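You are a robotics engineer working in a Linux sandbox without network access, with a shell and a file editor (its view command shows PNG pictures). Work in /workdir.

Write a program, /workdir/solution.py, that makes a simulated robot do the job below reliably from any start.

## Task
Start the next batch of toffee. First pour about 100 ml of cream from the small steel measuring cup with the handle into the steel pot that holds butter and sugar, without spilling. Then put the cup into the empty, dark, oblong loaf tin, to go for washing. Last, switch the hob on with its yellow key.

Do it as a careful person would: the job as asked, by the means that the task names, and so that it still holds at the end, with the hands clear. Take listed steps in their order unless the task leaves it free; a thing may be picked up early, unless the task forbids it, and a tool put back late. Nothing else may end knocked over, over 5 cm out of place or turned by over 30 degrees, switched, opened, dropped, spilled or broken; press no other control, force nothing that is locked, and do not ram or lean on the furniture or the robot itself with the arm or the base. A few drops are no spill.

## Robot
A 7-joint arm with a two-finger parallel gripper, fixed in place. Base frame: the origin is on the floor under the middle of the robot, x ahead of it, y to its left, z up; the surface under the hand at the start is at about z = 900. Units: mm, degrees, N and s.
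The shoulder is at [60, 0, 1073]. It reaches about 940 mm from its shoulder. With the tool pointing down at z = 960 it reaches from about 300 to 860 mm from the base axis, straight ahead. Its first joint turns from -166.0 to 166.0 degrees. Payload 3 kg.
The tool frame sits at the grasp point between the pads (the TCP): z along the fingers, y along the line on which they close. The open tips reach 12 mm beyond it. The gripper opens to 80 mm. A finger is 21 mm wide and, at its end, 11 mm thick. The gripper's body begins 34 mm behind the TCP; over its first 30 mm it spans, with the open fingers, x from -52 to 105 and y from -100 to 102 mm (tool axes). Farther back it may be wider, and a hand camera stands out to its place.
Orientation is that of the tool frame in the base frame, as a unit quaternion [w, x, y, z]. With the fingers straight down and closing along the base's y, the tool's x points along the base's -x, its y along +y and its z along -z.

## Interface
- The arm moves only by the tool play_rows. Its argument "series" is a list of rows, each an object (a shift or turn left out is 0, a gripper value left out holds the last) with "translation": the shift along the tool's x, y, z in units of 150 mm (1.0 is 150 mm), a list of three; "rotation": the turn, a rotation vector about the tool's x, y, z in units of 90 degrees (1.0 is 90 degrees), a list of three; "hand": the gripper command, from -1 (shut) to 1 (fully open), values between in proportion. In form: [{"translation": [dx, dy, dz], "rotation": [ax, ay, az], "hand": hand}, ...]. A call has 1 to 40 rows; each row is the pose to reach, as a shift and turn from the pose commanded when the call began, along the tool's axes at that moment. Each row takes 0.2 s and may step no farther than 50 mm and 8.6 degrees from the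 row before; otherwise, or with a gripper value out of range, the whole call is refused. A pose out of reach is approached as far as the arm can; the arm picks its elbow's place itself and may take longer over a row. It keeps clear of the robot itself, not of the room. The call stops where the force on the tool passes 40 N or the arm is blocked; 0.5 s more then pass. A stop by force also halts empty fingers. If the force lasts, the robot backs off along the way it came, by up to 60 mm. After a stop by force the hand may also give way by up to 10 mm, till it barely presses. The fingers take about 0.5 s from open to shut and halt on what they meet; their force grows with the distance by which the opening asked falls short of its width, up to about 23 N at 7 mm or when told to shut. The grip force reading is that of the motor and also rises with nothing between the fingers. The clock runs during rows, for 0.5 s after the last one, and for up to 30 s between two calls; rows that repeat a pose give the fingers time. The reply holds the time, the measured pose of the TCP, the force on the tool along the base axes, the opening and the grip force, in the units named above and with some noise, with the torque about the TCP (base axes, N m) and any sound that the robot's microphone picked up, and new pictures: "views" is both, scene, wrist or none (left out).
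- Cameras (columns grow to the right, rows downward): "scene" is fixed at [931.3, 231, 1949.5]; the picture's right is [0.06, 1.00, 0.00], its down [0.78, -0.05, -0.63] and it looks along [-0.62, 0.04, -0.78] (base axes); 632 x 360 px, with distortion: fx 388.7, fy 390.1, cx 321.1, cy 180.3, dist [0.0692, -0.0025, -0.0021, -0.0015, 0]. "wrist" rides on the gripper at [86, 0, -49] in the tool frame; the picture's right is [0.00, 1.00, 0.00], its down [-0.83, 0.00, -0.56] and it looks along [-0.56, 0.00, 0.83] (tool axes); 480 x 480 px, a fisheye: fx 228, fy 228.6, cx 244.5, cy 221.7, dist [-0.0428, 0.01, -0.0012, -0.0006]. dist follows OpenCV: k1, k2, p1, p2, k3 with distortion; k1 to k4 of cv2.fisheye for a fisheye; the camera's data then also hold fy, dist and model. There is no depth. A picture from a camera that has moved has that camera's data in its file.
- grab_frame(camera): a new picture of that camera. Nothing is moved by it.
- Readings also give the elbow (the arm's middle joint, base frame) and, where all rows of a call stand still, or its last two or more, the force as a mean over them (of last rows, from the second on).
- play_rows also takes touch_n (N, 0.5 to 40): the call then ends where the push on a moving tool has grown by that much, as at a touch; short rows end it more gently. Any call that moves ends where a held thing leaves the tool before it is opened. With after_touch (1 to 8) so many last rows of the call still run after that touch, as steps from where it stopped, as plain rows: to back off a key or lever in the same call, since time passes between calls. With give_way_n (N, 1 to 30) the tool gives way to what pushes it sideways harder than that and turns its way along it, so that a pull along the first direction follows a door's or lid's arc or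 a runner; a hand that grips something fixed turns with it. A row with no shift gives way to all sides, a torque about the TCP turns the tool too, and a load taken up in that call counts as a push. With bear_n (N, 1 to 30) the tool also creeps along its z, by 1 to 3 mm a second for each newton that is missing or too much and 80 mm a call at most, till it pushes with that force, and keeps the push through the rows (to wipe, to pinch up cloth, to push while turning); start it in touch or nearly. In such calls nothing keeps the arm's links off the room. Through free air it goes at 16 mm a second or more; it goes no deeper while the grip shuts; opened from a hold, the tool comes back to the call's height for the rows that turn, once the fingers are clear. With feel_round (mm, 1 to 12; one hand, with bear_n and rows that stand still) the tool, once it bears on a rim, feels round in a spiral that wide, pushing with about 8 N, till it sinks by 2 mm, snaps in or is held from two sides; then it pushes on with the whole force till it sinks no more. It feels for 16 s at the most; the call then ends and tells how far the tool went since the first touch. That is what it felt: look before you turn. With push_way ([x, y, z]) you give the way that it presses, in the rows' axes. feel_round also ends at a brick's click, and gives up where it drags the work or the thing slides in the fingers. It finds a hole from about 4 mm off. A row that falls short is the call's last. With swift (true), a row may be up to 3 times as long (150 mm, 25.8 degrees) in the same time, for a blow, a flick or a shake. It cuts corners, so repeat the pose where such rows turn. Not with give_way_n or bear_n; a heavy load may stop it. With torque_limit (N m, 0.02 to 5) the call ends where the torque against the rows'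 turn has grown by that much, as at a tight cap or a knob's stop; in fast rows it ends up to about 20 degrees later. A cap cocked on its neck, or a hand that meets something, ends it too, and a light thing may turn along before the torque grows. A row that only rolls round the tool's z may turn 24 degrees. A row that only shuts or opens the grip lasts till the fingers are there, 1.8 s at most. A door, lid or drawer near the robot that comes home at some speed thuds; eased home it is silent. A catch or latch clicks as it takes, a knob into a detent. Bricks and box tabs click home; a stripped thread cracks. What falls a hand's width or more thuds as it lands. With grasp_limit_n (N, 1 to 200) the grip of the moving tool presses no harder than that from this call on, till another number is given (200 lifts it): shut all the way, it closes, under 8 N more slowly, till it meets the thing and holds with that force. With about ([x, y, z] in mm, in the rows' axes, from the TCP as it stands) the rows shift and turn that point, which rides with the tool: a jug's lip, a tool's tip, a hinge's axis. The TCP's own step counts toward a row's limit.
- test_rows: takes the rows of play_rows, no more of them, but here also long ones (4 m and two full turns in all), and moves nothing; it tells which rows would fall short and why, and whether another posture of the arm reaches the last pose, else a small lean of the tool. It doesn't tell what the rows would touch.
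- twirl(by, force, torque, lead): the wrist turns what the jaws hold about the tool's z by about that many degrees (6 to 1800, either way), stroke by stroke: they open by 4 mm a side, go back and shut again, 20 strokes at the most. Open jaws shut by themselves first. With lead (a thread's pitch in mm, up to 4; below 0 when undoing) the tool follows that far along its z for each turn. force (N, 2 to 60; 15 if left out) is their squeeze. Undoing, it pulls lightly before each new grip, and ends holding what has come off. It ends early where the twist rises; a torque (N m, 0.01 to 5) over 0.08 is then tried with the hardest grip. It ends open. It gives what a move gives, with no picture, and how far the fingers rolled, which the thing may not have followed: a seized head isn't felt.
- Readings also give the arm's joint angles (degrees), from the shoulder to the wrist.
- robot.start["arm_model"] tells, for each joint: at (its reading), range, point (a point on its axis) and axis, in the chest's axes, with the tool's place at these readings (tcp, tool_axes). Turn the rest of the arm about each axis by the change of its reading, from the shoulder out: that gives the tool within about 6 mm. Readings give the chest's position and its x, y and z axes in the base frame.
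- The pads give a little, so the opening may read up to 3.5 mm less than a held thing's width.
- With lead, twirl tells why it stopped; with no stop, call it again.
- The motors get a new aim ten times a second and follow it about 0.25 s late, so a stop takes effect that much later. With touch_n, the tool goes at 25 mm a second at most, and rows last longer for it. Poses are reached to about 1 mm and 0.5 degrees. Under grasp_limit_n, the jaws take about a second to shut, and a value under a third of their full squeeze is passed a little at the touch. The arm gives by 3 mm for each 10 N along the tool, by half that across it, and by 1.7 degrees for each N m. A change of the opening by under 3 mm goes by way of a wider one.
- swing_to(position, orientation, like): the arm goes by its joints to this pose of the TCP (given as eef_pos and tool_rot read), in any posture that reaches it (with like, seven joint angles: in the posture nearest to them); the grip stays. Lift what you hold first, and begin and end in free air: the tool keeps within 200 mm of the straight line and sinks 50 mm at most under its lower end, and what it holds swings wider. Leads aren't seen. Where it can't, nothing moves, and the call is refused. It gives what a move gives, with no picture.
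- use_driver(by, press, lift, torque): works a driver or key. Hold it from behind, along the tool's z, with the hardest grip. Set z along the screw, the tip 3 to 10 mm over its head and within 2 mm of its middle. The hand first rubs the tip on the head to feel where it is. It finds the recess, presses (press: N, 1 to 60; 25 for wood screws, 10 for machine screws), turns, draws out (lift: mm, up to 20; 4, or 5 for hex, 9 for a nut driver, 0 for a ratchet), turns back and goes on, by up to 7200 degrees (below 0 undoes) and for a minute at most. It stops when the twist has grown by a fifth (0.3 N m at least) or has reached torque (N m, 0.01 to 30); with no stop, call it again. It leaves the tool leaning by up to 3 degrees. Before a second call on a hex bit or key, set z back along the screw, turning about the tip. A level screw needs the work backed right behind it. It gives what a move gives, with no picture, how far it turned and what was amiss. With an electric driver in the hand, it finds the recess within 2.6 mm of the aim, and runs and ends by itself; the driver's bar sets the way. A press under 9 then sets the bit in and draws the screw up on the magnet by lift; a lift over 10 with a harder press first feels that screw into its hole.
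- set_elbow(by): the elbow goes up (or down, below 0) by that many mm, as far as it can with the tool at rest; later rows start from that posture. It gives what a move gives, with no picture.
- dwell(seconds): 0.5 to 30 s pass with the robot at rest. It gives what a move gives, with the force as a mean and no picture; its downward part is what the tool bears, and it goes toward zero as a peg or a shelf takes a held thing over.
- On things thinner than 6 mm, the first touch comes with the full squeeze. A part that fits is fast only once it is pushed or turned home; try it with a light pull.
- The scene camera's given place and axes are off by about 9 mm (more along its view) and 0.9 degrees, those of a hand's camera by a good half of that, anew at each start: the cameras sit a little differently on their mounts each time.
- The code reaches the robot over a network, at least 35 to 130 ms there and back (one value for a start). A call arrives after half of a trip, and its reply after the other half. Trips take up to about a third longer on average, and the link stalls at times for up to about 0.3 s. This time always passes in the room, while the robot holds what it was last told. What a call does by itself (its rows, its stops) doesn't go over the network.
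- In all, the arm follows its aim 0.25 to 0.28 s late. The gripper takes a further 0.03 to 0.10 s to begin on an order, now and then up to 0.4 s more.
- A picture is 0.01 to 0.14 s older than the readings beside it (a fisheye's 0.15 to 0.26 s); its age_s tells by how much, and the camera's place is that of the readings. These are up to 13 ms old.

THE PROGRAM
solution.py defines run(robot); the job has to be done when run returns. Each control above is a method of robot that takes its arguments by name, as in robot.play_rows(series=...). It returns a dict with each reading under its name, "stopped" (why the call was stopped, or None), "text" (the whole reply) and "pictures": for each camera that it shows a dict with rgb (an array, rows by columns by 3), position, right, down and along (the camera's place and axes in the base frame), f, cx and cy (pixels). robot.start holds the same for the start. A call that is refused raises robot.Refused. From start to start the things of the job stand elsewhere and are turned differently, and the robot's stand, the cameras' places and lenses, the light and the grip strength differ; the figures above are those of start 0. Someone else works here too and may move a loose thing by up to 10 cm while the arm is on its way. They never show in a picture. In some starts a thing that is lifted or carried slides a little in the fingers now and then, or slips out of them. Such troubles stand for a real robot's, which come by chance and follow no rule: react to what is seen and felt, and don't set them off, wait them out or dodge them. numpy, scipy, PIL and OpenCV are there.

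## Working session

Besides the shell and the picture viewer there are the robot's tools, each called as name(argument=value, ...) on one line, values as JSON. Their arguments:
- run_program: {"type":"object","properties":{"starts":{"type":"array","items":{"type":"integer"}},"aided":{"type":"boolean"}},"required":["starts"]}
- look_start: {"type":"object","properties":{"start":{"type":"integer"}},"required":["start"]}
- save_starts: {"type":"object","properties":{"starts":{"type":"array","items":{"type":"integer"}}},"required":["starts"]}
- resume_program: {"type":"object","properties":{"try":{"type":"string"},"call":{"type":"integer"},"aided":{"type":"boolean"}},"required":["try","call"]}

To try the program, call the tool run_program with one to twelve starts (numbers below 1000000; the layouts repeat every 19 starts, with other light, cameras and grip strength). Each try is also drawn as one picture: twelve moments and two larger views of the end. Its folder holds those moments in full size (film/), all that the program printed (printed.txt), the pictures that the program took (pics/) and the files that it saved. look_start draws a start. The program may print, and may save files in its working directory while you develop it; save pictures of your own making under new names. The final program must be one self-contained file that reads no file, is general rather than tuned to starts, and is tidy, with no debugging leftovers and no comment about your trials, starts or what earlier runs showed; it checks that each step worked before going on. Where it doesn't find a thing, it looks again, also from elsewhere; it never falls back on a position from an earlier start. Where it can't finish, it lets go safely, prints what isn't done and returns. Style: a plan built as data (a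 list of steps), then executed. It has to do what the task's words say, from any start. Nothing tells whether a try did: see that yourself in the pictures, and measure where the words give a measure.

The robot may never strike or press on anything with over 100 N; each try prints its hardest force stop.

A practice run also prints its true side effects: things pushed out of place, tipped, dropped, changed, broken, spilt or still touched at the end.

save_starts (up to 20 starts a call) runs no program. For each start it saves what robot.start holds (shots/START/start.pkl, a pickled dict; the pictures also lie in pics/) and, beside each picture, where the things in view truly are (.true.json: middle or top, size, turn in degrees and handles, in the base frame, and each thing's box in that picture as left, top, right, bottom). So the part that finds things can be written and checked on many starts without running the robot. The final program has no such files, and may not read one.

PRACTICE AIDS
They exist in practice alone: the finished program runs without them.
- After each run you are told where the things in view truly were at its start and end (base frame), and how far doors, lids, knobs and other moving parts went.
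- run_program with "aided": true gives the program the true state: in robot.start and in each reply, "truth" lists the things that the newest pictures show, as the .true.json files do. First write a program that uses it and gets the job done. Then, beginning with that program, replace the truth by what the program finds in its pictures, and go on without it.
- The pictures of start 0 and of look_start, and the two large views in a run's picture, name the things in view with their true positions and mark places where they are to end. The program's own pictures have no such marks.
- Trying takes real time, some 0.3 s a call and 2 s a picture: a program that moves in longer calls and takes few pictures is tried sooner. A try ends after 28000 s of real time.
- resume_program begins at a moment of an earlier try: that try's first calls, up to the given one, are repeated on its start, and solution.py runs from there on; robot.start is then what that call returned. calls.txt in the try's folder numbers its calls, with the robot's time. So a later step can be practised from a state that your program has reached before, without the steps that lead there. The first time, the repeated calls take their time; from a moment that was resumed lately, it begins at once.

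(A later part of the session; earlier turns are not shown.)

View /tmp/scene0.png

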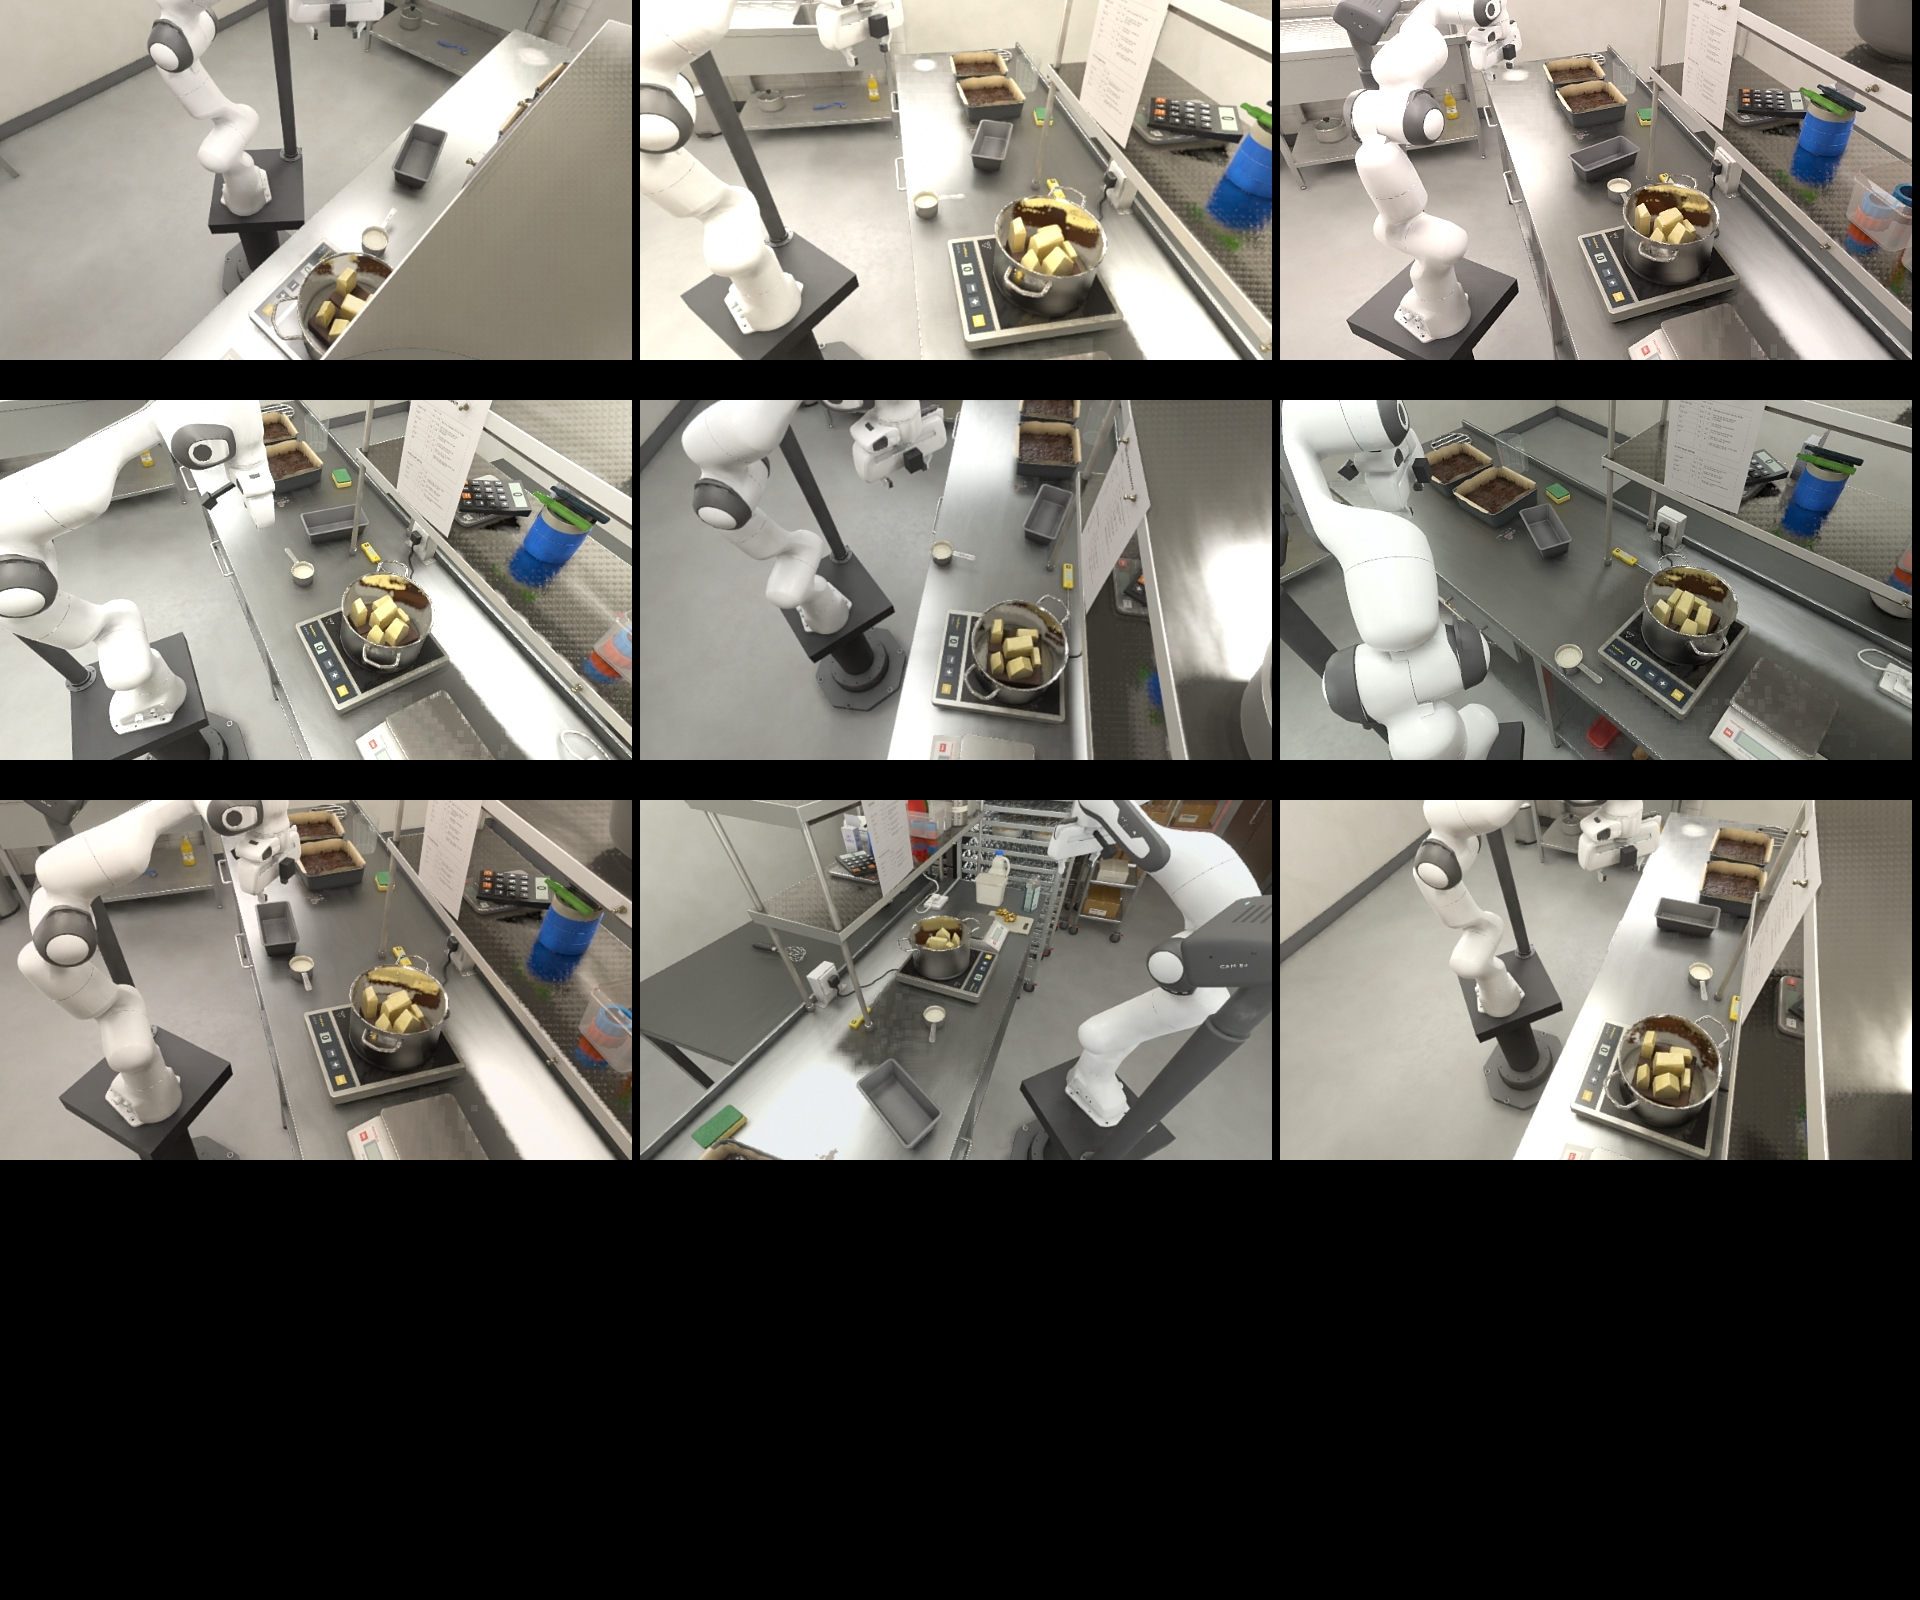

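View /tmp/wrist0.png

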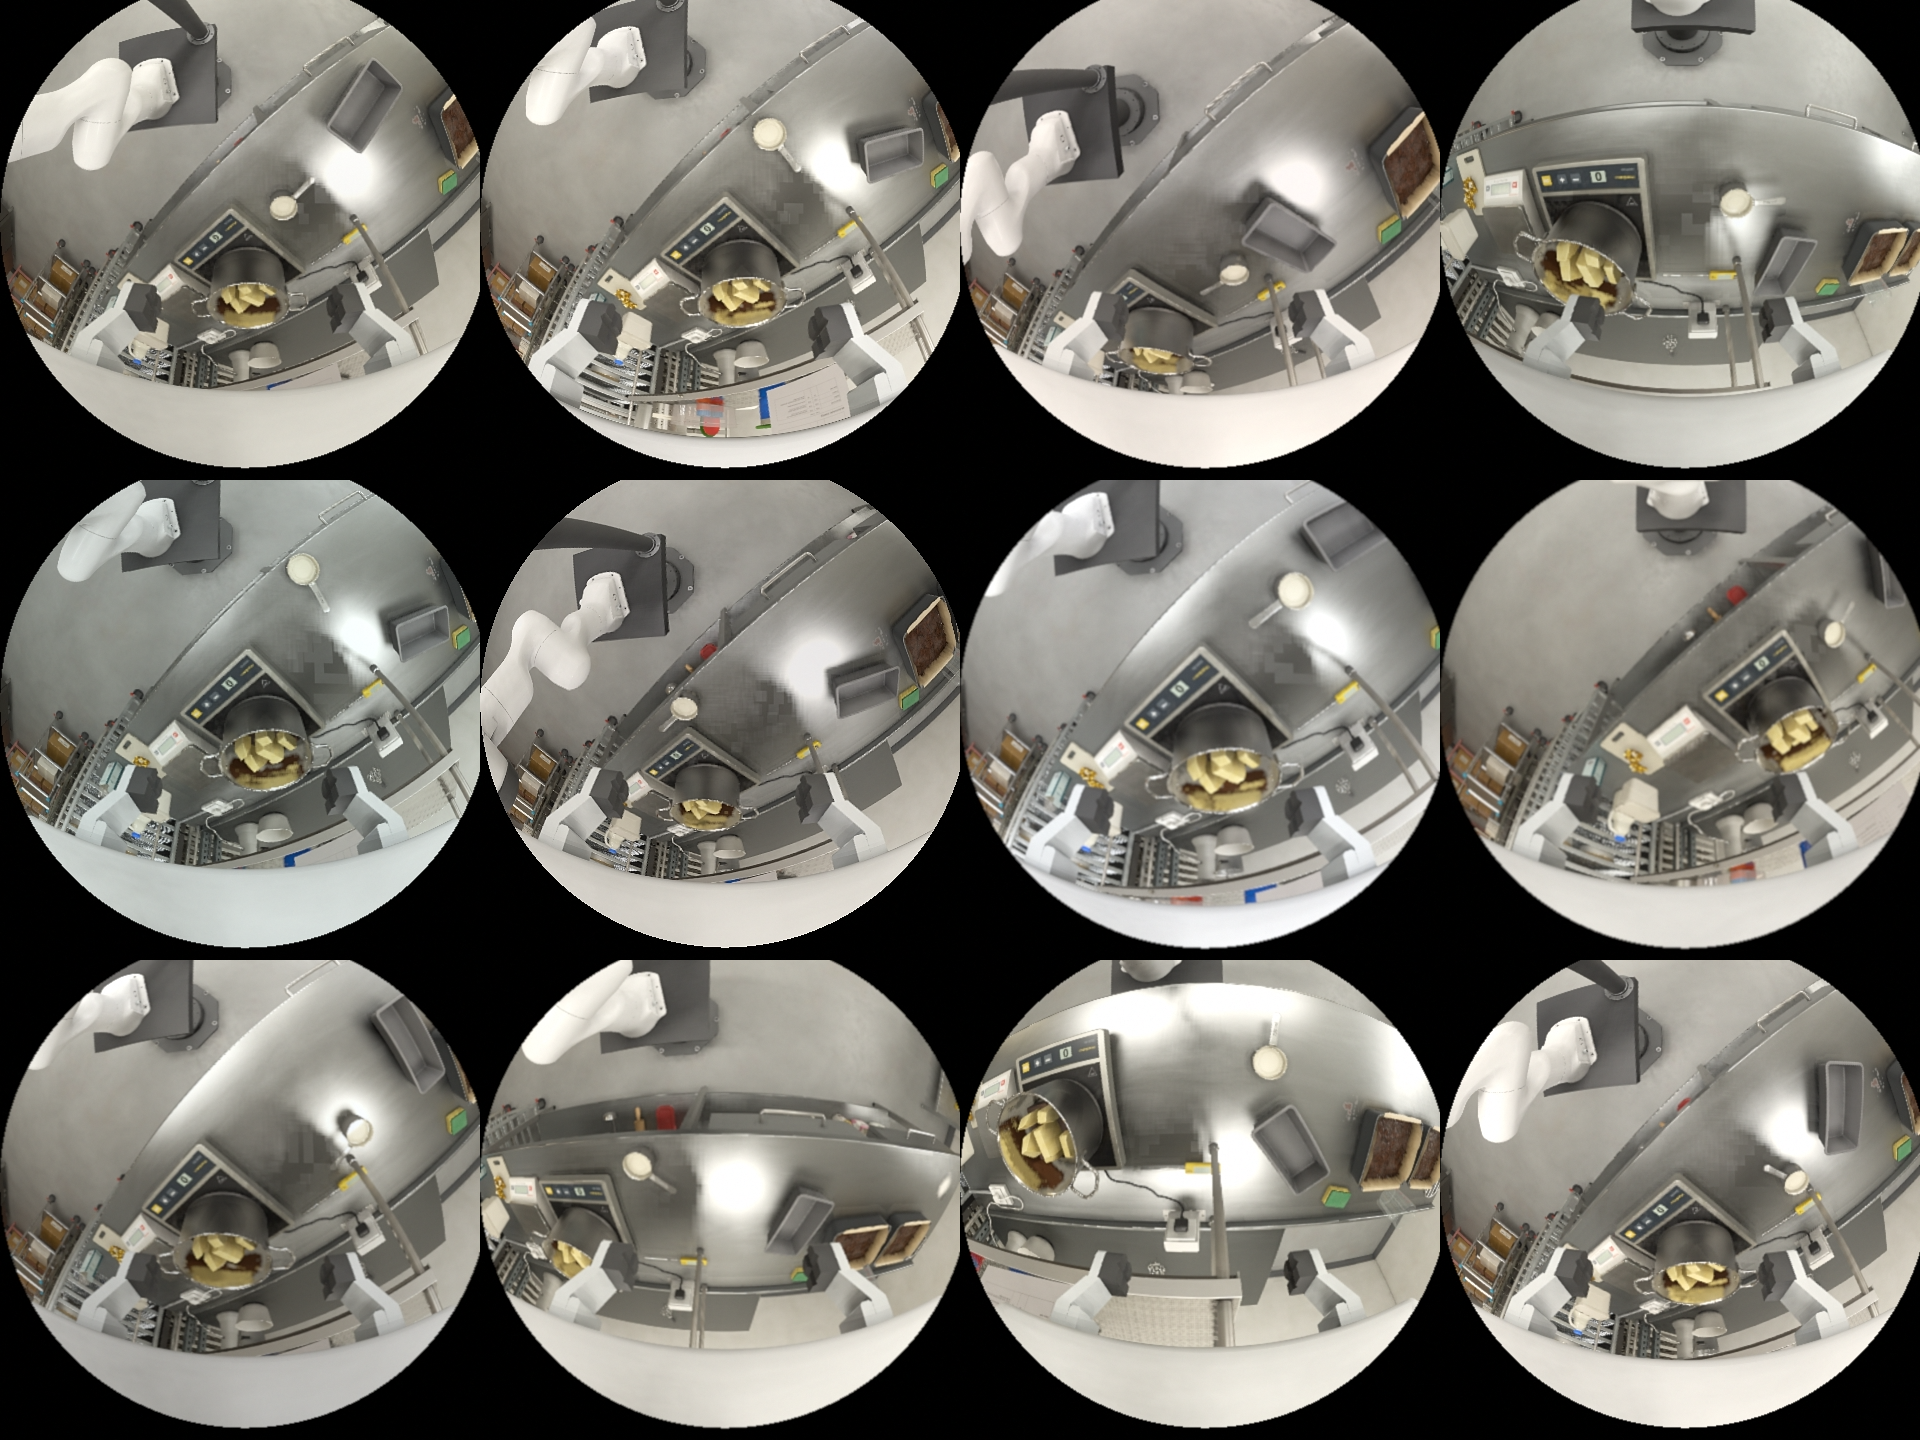

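View /tmp/scene1.png

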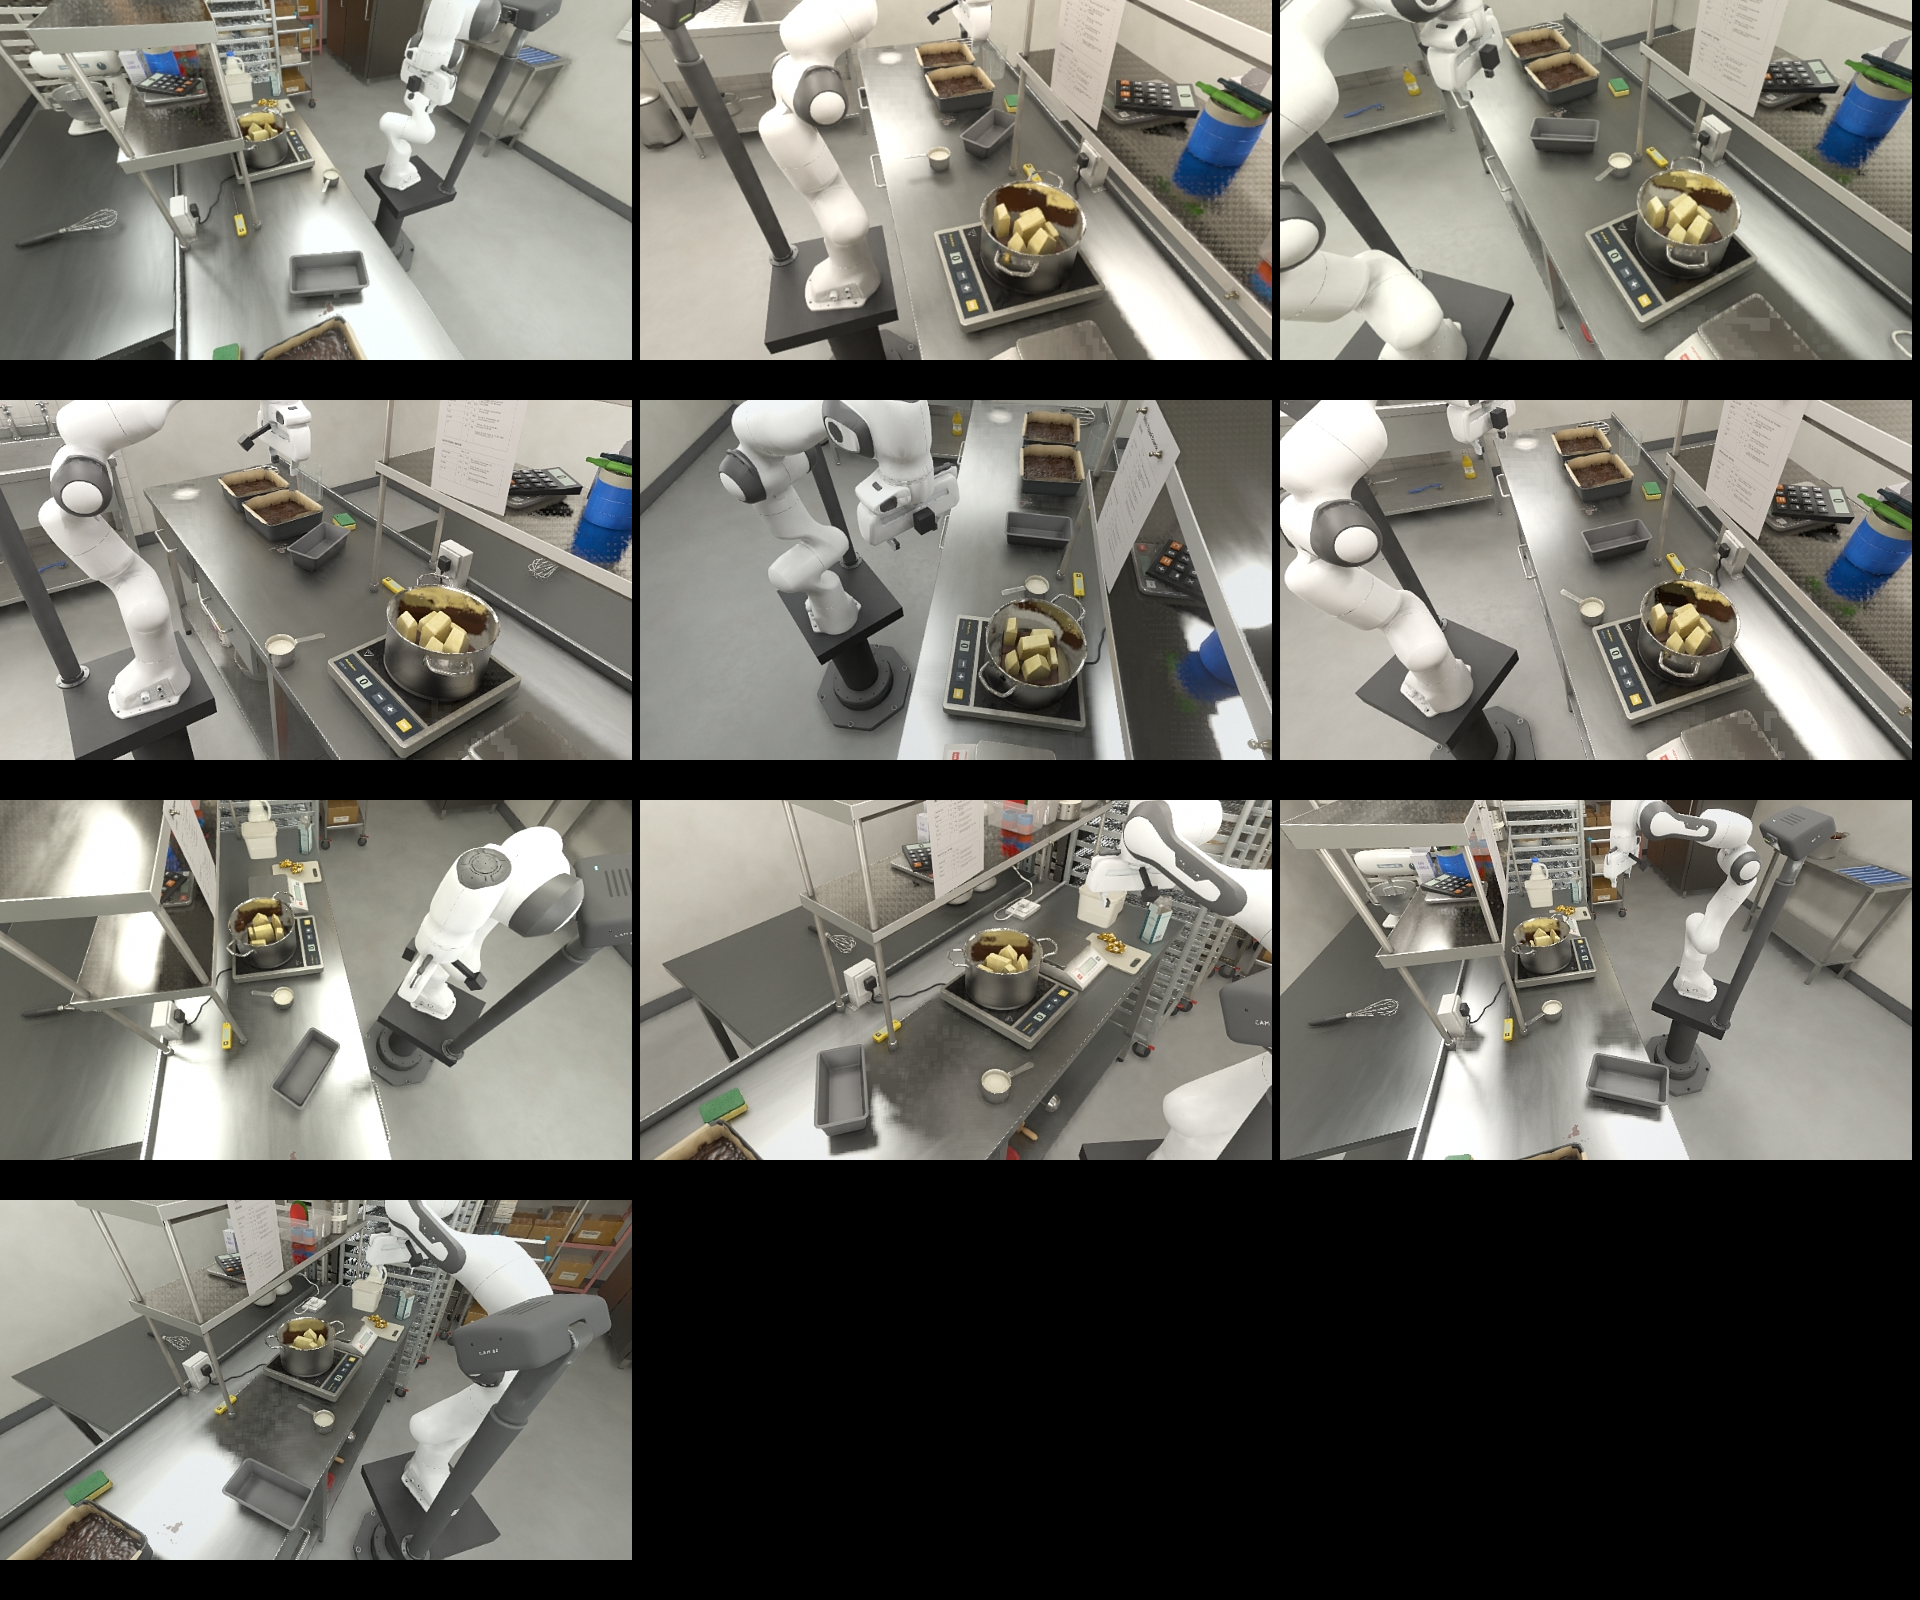

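View /tmp/wrist1.png

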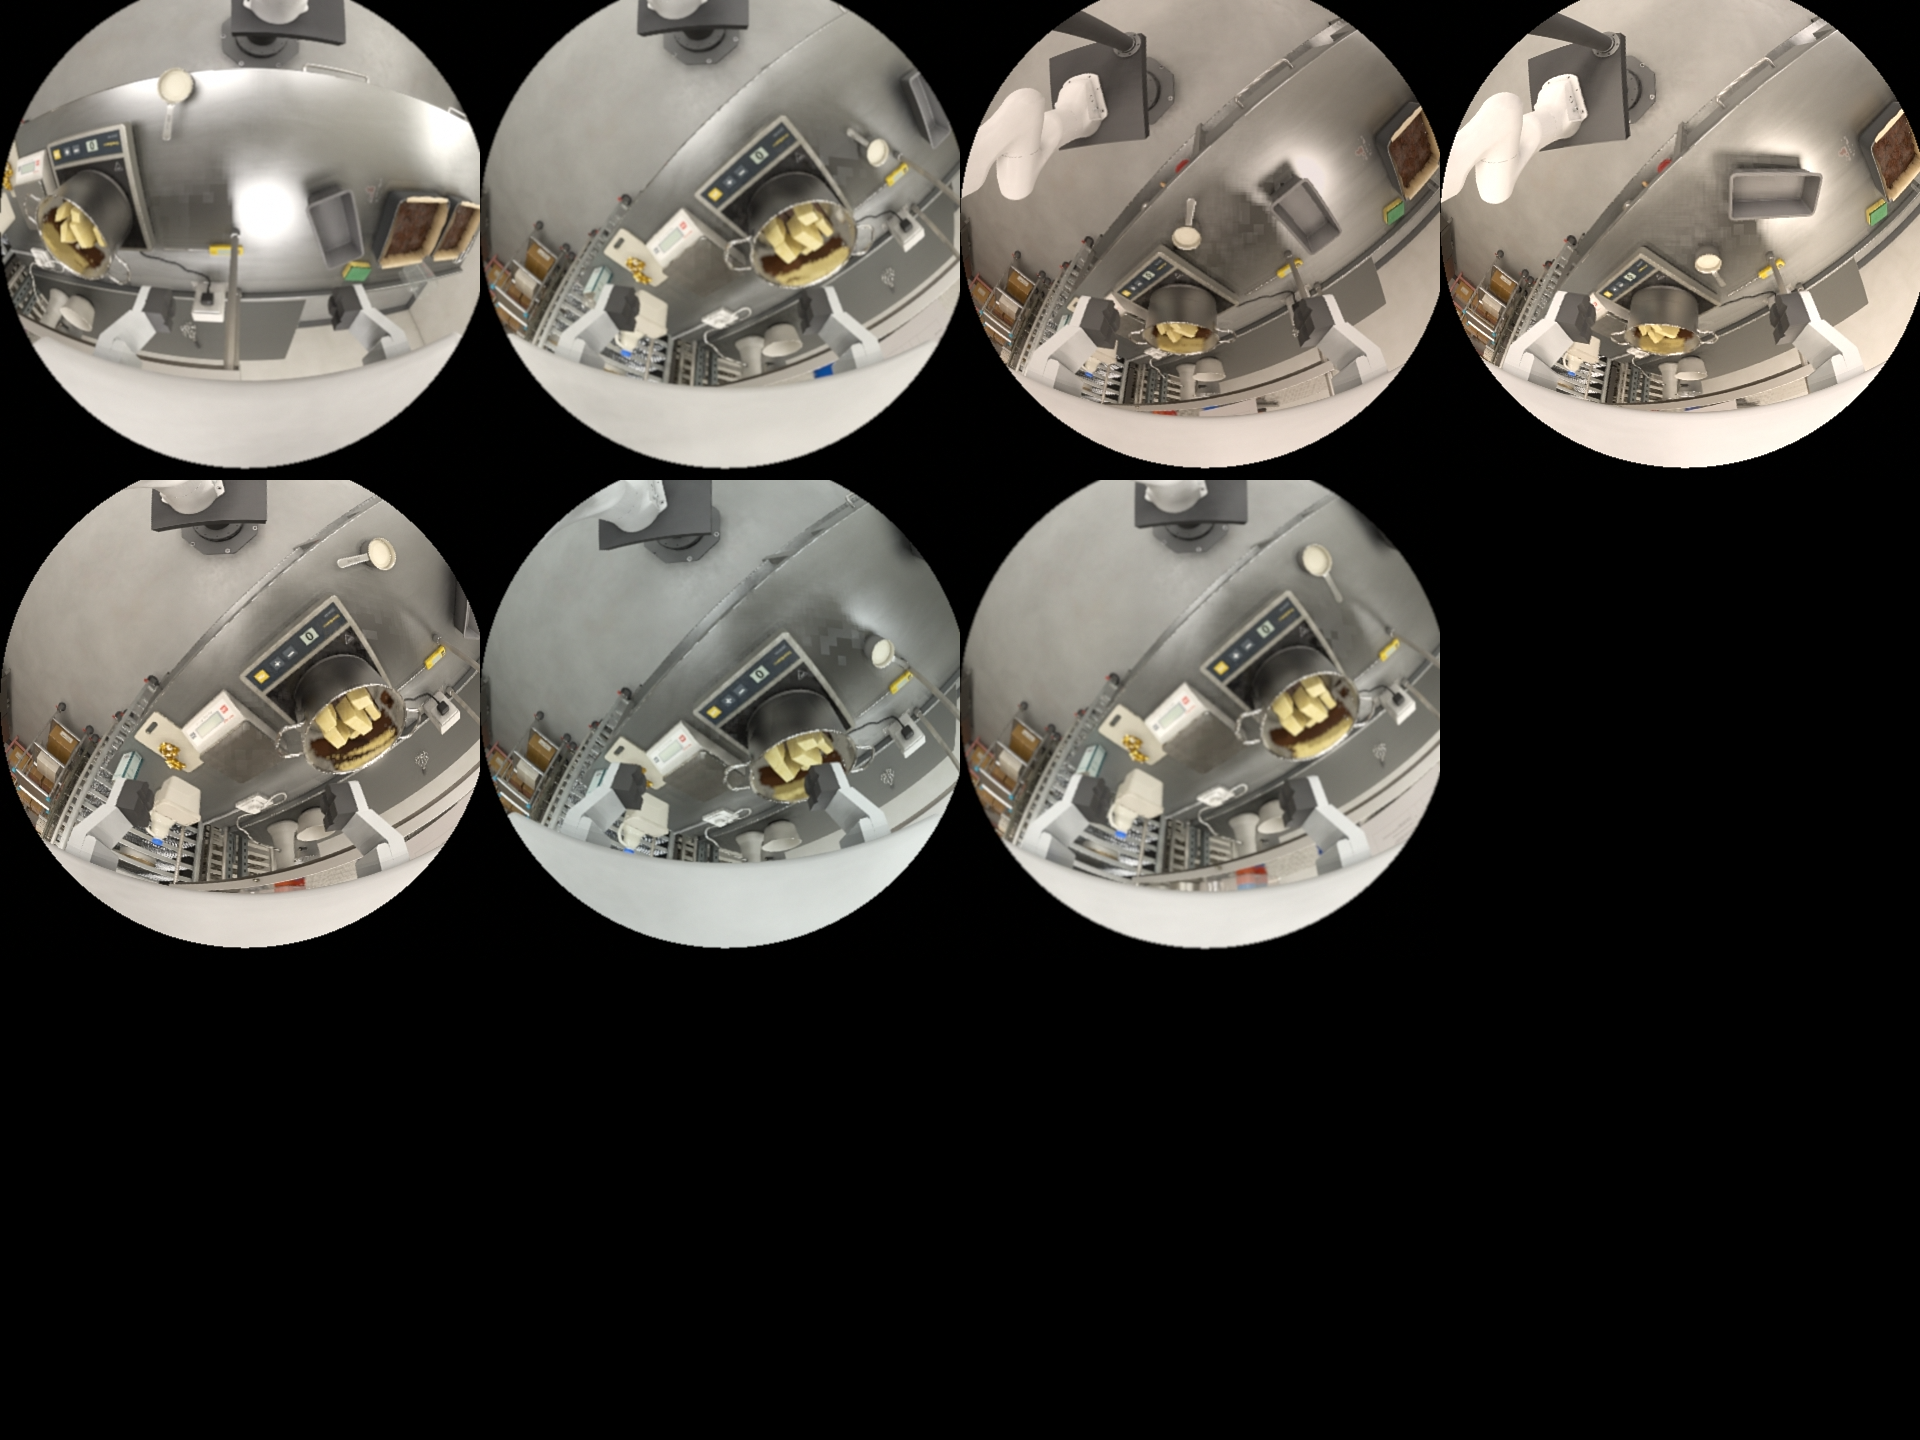

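```bash
cd /workdir; python3 -c "
import pickle,json,numpy as np
np.set_printoptions(precision=3,suppress=True,linewidth=200)
for s in range(19):
    d=pickle.load(open(f'shots/{s}/start.pkl','rb'))
    w=d['pictures']['wrist']
    R=np.diag([-1,1,-1.])
    seen={}
    for c in ['scene','wrist']:
        for t in json.load(open(f'shots/{s}/pics/000_{c}.true.json'))['things']:
            seen[t['name']]=t
    pot=seen['steel pot']; a=np.radians(pot['yaw']+128)
    Q=np.array([[np.cos(a),np.sin(a)],[-np.sin(a),np.cos(a)]])
    f=lambda p: (Q@(np.array(p[:2])-pot['centre'][:2])).round()
    cup=seen['measuring cup']; tin=seen['loaf tin']
    cy=np.radians(cup['yaw']); bowl=np.array(cup['centre'][:2])-43.5*np.array([np.cos(cy),np.sin(cy)])
    print(s,R@(w['position']-d['eef_pos']),R@w['along'],w['f'],w['cx'],w['cy'],'| base',f([0,0]),round(np.degrees(-a)),'bowl',f(bowl),round(np.hypot(*bowl)),(cup['yaw']-np.degrees(a)+180)%360-180,'tin',f(tin['centre']),round(np.hypot(*tin['centre'][:2])),(tin['yaw']-np.degrees(a))%180,'key',f(seen['hob power key']['centre']), 'potr',round(np.hypot(*pot['centre'][:2])))
    for n in ['recipe sheet','flat spice scale','pin magnet','hob minus key','hob plus key']:
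        if n in seen and s in (10,16,8): print('      ',n,f(seen[n]['centre']),seen[n]['centre'][2])
"
```

```text
0 [ 85.8  -0.2 -48.8] [-0.563  0.     0.826] 228.0 244.5 221.7 | base [-668.  209.] -45 bowl [-108.  245.] 562 97.0 tin [-193.  612.] 623 107.0 key [-182. -104.] potr 700
1 [ 86.5  -0.5 -48.8] [-0.562 -0.001  0.827] 228.0 244.5 221.7 | base [-768.  208.] -45 bowl [-261.  333.] 523 -2.0 tin [ 15. 610.] 880 68.0 key [-181. -105.] potr 796
2 [ 85.4  -0.3 -48.7] [-0.562  0.     0.827] 228.0 244.5 221.7 | base [-668.  209.] -45 bowl [-10. 353.] 673 -93.0 tin [  1. 535.] 745 15.0 key [-182. -104.] potr 700
3 [ 85.3   0.  -48.8] [-0.562  0.     0.828] 228.0 244.5 221.7 | base [-718.  209.] 0 bowl [-103.  349.] 630 96.0 tin [110. 528.] 887 172.0 key [-181. -104.] potr 748
4 [ 85.6   0.6 -49.1] [-0.562 -0.001  0.827] 228.0 244.5 221.7 | base [-718.  209.] -45 bowl [-274.  383.] 477 -10.0 tin [ 99. 604.] 907 73.0 key [-180. -104.] potr 747
5 [ 85.6   0.3 -49.2] [-0.562  0.001  0.827] 228.0 244.5 221.7 | base [-718.  209.] -45 bowl [-279.  202.] 439 -90.0 tin [ 66. 656.] 903 66.0 key [-180. -104.] potr 747
6 [ 86.   -0.6 -48.8] [-0.562  0.001  0.827] 228.0 244.5 221.7 | base [-718.  158.] -45 bowl [-172.  369.] 586 -92.0 tin [-211.  588.] 665 86.0 key [-182. -104.] potr 736
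7 [ 85.4   0.3 -48.9] [-0.562 -0.001  0.827] 228.0 244.5 221.7 | base [-718.  259.] -45 bowl [-90. 275.] 628 111.0 tin [-134.  609.] 682 156.0 key [-182. -104.] potr 764
8 [ 86.3  -0.8 -49.2] [-0.561  0.001  0.828] 228.0 244.5 221.7 | base [-718.  258.] -45 bowl [ 41. 448.] 782 -75.0 tin [-61. 721.] 804 1.0 key [-181. -105.] potr 763
       recipe sheet [101.  94.] 1488.0
       pin magnet [ 91. 173.] 1608.0
9 [ 86.1  -0.8 -48.9] [-0.562 -0.002  0.827] 228.0 244.5 221.7 | base [-718.  209.] 0 bowl [-257.  251.] 463 49.0 tin [-51. 696.] 826 163.0 key [-181. -104.] potr 748
10 [ 85.4   0.5 -49.1] [-0.563 -0.001  0.826] 228.0 244.5 221.7 | base [-518.  209.] 0 bowl [-114.  512.] 505 173.0 tin [108. 596.] 736 40.0 key [-181. -104.] potr 559
       recipe sheet [101.  95.] 1488.0
       flat spice scale [260.  64.] 1342.0
11 [ 86.3   0.3 -49.2] [-0.564 -0.001  0.826] 228.0 244.5 221.7 | base [-718.  158.] -45 bowl [ 32. 368.] 779 -159.0 tin [-73. 595.] 779 148.0 key [-182. -104.] potr 736
12 [ 85.5  -0.1 -48.9] [-0.561 -0.001  0.828] 228.0 244.5 221.7 | base [-618.  509.] 0 bowl [-286.  271.] 408 -13.0 tin [ 84. 670.] 720 26.0 key [-181. -104.] potr 801
13 [ 86.4   0.7 -49.1] [-0.562  0.001  0.827] 228.0 244.5 221.7 | base [-718.  258.] -45 bowl [ 33. 307.] 753 -156.0 tin [ 35. 576.] 817 179.0 key [-181. -105.] potr 763
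14 [ 86.9  -0.3 -48.9] [-0.563  0.001  0.827] 228.0 244.5 221.7 | base [-718.  258.] -45 bowl [-187.  228.] 531 127.0 tin [  4. 518.] 767 1.0 key [-181. -105.] potr 763
15 [ 85.7   0.4 -48.8] [-0.564 -0.001  0.826] 228.0 244.5 221.7 | base [-718.  259.] -45 bowl [-43. 247.] 676 -16.0 tin [-98. 531.] 677 49.0 key [-182. -104.] potr 764
16 [ 86.1   0.7 -49.2] [-0.561  0.     0.828] 228.0 244.5 221.7 | base [-718.  158.] -45 bowl [-219.  317.] 524 -110.0 tin [ 84. 595.] 913 144.0 key [-182. -104.] potr 736
       recipe sheet [100.  95.] 1488.0
       hob minus key [-181.  -18.] 964.0
       hob plus key [-182.  -56.] 964.0
17 [ 86.    0.7 -48.8] [-0.563  0.     0.827] 228.0 244.5 221.7 | base [-768.  158.] -45 bowl [  3. 319.] 787 33.0 tin [-207.  685.] 769 155.0 key [-181. -105.] potr 784
18 [ 85.8  -0.3 -49.1] [-0.561  0.001  0.828] 228.0 244.5 221.7 | base [-668.  209.] -45 bowl [-228.  259.] 443 -5.0 tin [-216.  590.] 592 2.0 key [-182. -104.] potr 700
```

```bash
mkdir -p /workdir/dev; cd /workdir; cat > dev/base.py <<'EOF'
import numpy as np, pickle
from scipy.spatial.transform import Rotation as Rot, Slerp
def quat2R(q): return Rot.from_quat([q[1],q[2],q[3],q[0]]).as_matrix()
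def Rz(d): return Rot.from_euler('z',d,degrees=True).as_matrix()
def Ry(d): return Rot.from_euler('y',d,degrees=True).as_matrix()
def Rx(d): return Rot.from_euler('x',d,degrees=True).as_matrix()
DOWN=np.diag([-1.,1,-1])
class Arm:
    def __init__(s,robot):
        s.r=robot; s.last=robot.start; s.n=0; s.log=[]; s.truth={}; s.take(robot.start)
    def take(s,rep,tag=''):
        s.last=rep
        for t in rep.get('truth',[]) or []: s.truth[t['name']]=t
        if rep.get('pictures'):
            s.log.append(dict(rep,tag=tag))
        return rep
    @property
    def p(s): return np.array(s.last['eef_pos'])
    @property
    def R(s): return quat2R(s.last['tool_rot'])
    def rows(s,poses,hand=None,tag='',**kw):
        p0,R0=s.p,s.R
        rows=[]
        for p,R in poses:
            r={'translation':list(map(float,R0.T@(p-p0)/150)),'rotation':list(map(float,Rot.from_matrix(R0.T@R).as_rotvec(degrees=True)/90))}
            if hand is not None: r['hand']=hand
            rows.append(r)
        return s.take(s.r.play_rows(series=rows,**kw),tag)
    def move(s,p,R=None,v=40,w=8,hand=None,hold=0,**kw):
        p=np.array(p,float); R=s.R if R is None else R
        p0,R0=s.p,s.R
        rv=Rot.from_matrix(R0.T@R).as_rotvec()
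        n=max(1,int(np.ceil(max(np.linalg.norm(p-p0)/v,np.degrees(np.linalg.norm(rv))/w))))
        P=[(p0+(p-p0)*k/n,R0@Rot.from_rotvec(rv*k/n).as_matrix()) for k in range(1,n+1)]+[(p,R)]*hold
        while len(P)>40:
            s.rows(P[:30],hand=hand); P=P[30:]
        rep=s.rows(P,hand=hand,**kw)
        if rep['stopped']: print('STOPPED',rep['stopped'])
        return rep
    def save(s): pickle.dump(s.log,open('log.pkl','wb'))
EOF
cat > dev/e1.py <<'EOF'
def run(robot):
    a=Arm(robot)
    c=a.truth['measuring cup']; y=np.radians(c['yaw']); d=np.array([np.cos(y),np.sin(y),0])
    bowl=np.array(c['centre'])-43.5*d; bowl[2]=952
    R=Rz(c['yaw']-180)@DOWN   # tool x along the handle
    print(a.move(bowl+[-60,0,250],DOWN,hold=2,views='both')['text'])
    print(a.move(bowl+d*20+[0,0,120],R,hold=2,views='wrist')['text'])
    a.move(bowl+d*-40+[0,0,40],R,hold=2,views='wrist')
    a.move(bowl+d*60+[0,0,40],R,hold=2,views='both')
    print(robot.dwell(seconds=3)['text'])
    a.move(bowl+d*40+[0,0,100],R)
    R2=Rz(c['yaw']-90)@DOWN
    n=R2[:,0]
    a.move(bowl+d*40+n*0+[0,0,50],R2,hold=2,views='wrist')
    a.move(bowl+d*40+n*80+[0,0,50],R2,hold=2,views='wrist')
    a.move(bowl+d*40+n*80+[0,0,-10],R2,hold=2,views='wrist')
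    a.move(bowl+d*40+n*80+[0,0,-10],R2,hold=4,hand=-1,views='both')
    a.move(bowl+d*40+n*80+[0,0,250],R2,hold=2,hand=1)
    t=np.array(a.truth['loaf tin']['centre'])
    a.move(t+[40,0,150],Rz(45)@DOWN,hold=2,views='both')
    a.move(t+[40,0,300],Rz(45)@DOWN)
    k=np.array(a.truth['hob power key']['centre'])
    a.move([350,350,1250],Rz(45)@DOWN,hold=2,views='both')
    a.move([540,245,1220],Rz(45)@DOWN,hold=2,views='both')
    a.move(k+[-30,-30,250],Rz(45)@DOWN,hold=2,views='both')
    a.move(k+[-20,-20,80],Rz(45)@DOWN,hold=2,views='both')
    print(robot.test_rows(series=[{'translation':[-4,0,0]},{'translation':[0,0,0],'rotation':[0,0,1.9]}]))
    print(robot.grab_frame(camera='wrist').keys())
    a.save()
EOF
cat dev/base.py dev/e1.py > solution.py
```

```text
(no output)
```

run_program(starts=[0], aided=true)

```text
start 0: the program ran to its end; ended at 36 s after 19 calls; force stops 0; side effects: none; picture: runs/002_start0/film.png
truly, at the start (base frame, mm): measuring cup middle [336.0, 449.0, 926.0], turned 142.0 degrees; steel pot middle [620.0, 325.0, 1040.0], turned -83.0 degrees; loaf tin middle [51.0, 621.0, 935.0], turned -28.0 degrees; hob power key middle [565.0, 123.0, 964.0], slid to -0.0 (shut 0.0, open 2.0)
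truly, at the end (base frame, mm): measuring cup middle [336.0, 449.0, 926.0], turned 142.0 degrees; steel pot middle [620.0, 325.0, 1040.0], turned -83.0 degrees; loaf tin middle [51.0, 621.0, 935.0], turned -28.0 degrees; hob power key middle [565.0, 123.0, 964.0], slid to -0.0 (shut 0.0, open 2.0); hob plus key middle [531.0, 157.0, 964.0], slid to -0.0 (shut 0.0, open 2.0); hob minus key middle [505.0, 184.0, 964.0], slid to -0.0 (shut 0.0, open 2.0); butter piece middle [613.0, 262.0, 1059.0], turned -123.0 degrees; bench scale power key middle [678.0, 29.0, 939.0], slid to -0.0 (shut 0.0, open 2.0); butter piece middle [546.0, 317.0, 1066.0], turned -135.0 degrees; muscovado sugar brick middle [647.0, 298.0, 996.0], turned -135.0 degrees; butter piece middle [661.0, 301.0, 1063.0], turned -117.0 degrees; induction hob middle [596.0, 301.0, 932.0], turned -45.0 degrees; butter piece middle [614.0, 336.0, 1058.0], turned -121.0 degrees; muscovado sugar brick middle [593.0, 352.0, 996.0], turned -135.0 degrees; butter piece middle [601.0, 386.0, 1043.0], turned -131.0 degrees; bench scale middle [799.0, 53.0, 939.0], turned -45.0 degrees
truly, parts that move: hob power key slides from 0 (shut) to 2 (open) mm: -0 at the start, -0 to -0 on the way, -0 at the end; hob minus key slides from 0 (shut) to 2 (open) mm: -0 at the start, -0 to -0 on the way, -0 at the end; hob plus key slides from 0 (shut) to 2 (open) mm: -0 at the start, -0 to -0 on the way, -0 at the end; cloth drawer slides from 0 (shut) to 400 (open) mm: 0 at the start, 0 to 0 on the way, 0 at the end; bench scale power key slides from 0 (shut) to 2 (open) mm: -0 at the start, -0 to -0 on the way, -0 at the end
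': [[297.0, 478.0, 950.0]]}, {'name': 'steel pot', 'centre': [620.0, 325.0, 1040.0], 'size': [369.0, 245.0, 152.0], 'yaw': -83.0, 'tilt': 0, 'foot_top_z': [964.0, 1116.0], 'handles': [[599.0, 498.0, 1109.0], [641.0, 152.0, 1109.0]]}, {'name': 'loaf tin', 'centre': [51.0, 621.0, 935.0], 'size': [250.0, 130.0, 70.0], 'yaw': -28.0, 'tilt': 0, 'foot_top_z': [900.0, 970.0]}, {'name': 'hob power key', 'centre': [565.0, 123.0, 964.0], 'handles': [[565.0, 123.0, 965.0]], 'moves': 'slides', 'axis': [0.0, 0.0, -1.0], 'now': -0.0, 'shut_open': [0.0, 2.0]}, {'name': 'hob plus key', 'centre': [531.0, 157.0, 964.0], 'handles': [[531.0, 157.0, 965.0]], 'moves': 'slides', 'axis': [0.0, 0.0, -1.0], 'now': -0.0, 'shut_open': [0.0, 2.0]}, {'name': 'hob minus key', 'centre': [505.0, 184.0, 964.0], 'handles': [[505.0, 184.0, 965.0]], 'moves': 'slides', 'axis': [0.0, 0.0, -1.0], 'now': -0.0, 'shut_open': [0.0, 2.0]}, {'name': 'butter piece', 'centre': [613.0, 262.0, 1059.0], 'size': [30.0, 45.0, 75.0], 'yaw': -123.0, 'tilt': 0, 'foot_top_z': [1022.0, 1097.0]}, {'name': 'bench scale power key', 'centre': [678.0, 29.0, 939.0], 'handles': [[678.0, 29.0, 939.0]], 'moves': 'slides', 'axis': [0.33, 0.33, -0.88], 'now': -0.0, 'shut_open': [0.0, 2.0]}, {'name': 'butter piece', 'centre': [546.0, 317.0, 1066.0], 'size': [30.0, 42.0, 87.0], 'yaw': -135.0, 'tilt': 0, 'foot_top_z': [1022.0, 1109.0]}, {'name': 'muscovado sugar brick', 'centre': [647.0, 298.0, 996.0], 'size': [150.0, 75.0, 52.0], 'yaw': -135.0, 'tilt': 0, 'foot_top_z': [970.0, 1022.0]}, {'name': 'butter piece', 'centre': [661.0, 301.0, 1063.0], 'size': [62.0, 40.0, 82.0], 'yaw': -117.0, 'tilt': 0, 'foot_top_z': [1022.0, 1104.0]}, {'name': 'induction hob', 'centre': [596.0, 301.0, 932.0], 'size': [295.0, 370.0, 64.0], 'yaw': -45.0, 'tilt': 0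, 'foot_top_z': [900.0, 964.0]}, {'name': 'butter piece', 'centre': [614.0, 336.0, 1058.0], 'size': [74.0, 38.0, 73.0], 'yaw': -121.0, 'tilt': 0, 'foot_top_z': [1022.0, 1095.0]}, {'name': 'muscovado sugar brick', 'centre': [593.0, 352.0, 996.0], 'size': [150.0, 75.0, 52.0], 'yaw': -135.0, 'tilt': 0, 'foot_top_z': [970.0, 1022.0]}, {'name': 'butter piece', 'centre': [601.0, 386.0, 1043.0], 'size': [60.0, 26.0, 42.0], 'yaw': -131.0, 'tilt': 0, 'foot_top_z': [1022.0, 1064.0]}, {'name': 'bench scale', 'centre': [799.0, 53.0, 939.0], 'size': [210.0, 269.0, 78.0], 'yaw': -45.0, 'tilt': 0, 'foot_top_z': [900.0, 978.0]}], 'pictures': {}}
dict_keys(['stopped', 'text', 'taken', 'truth', 'pictures'])
```

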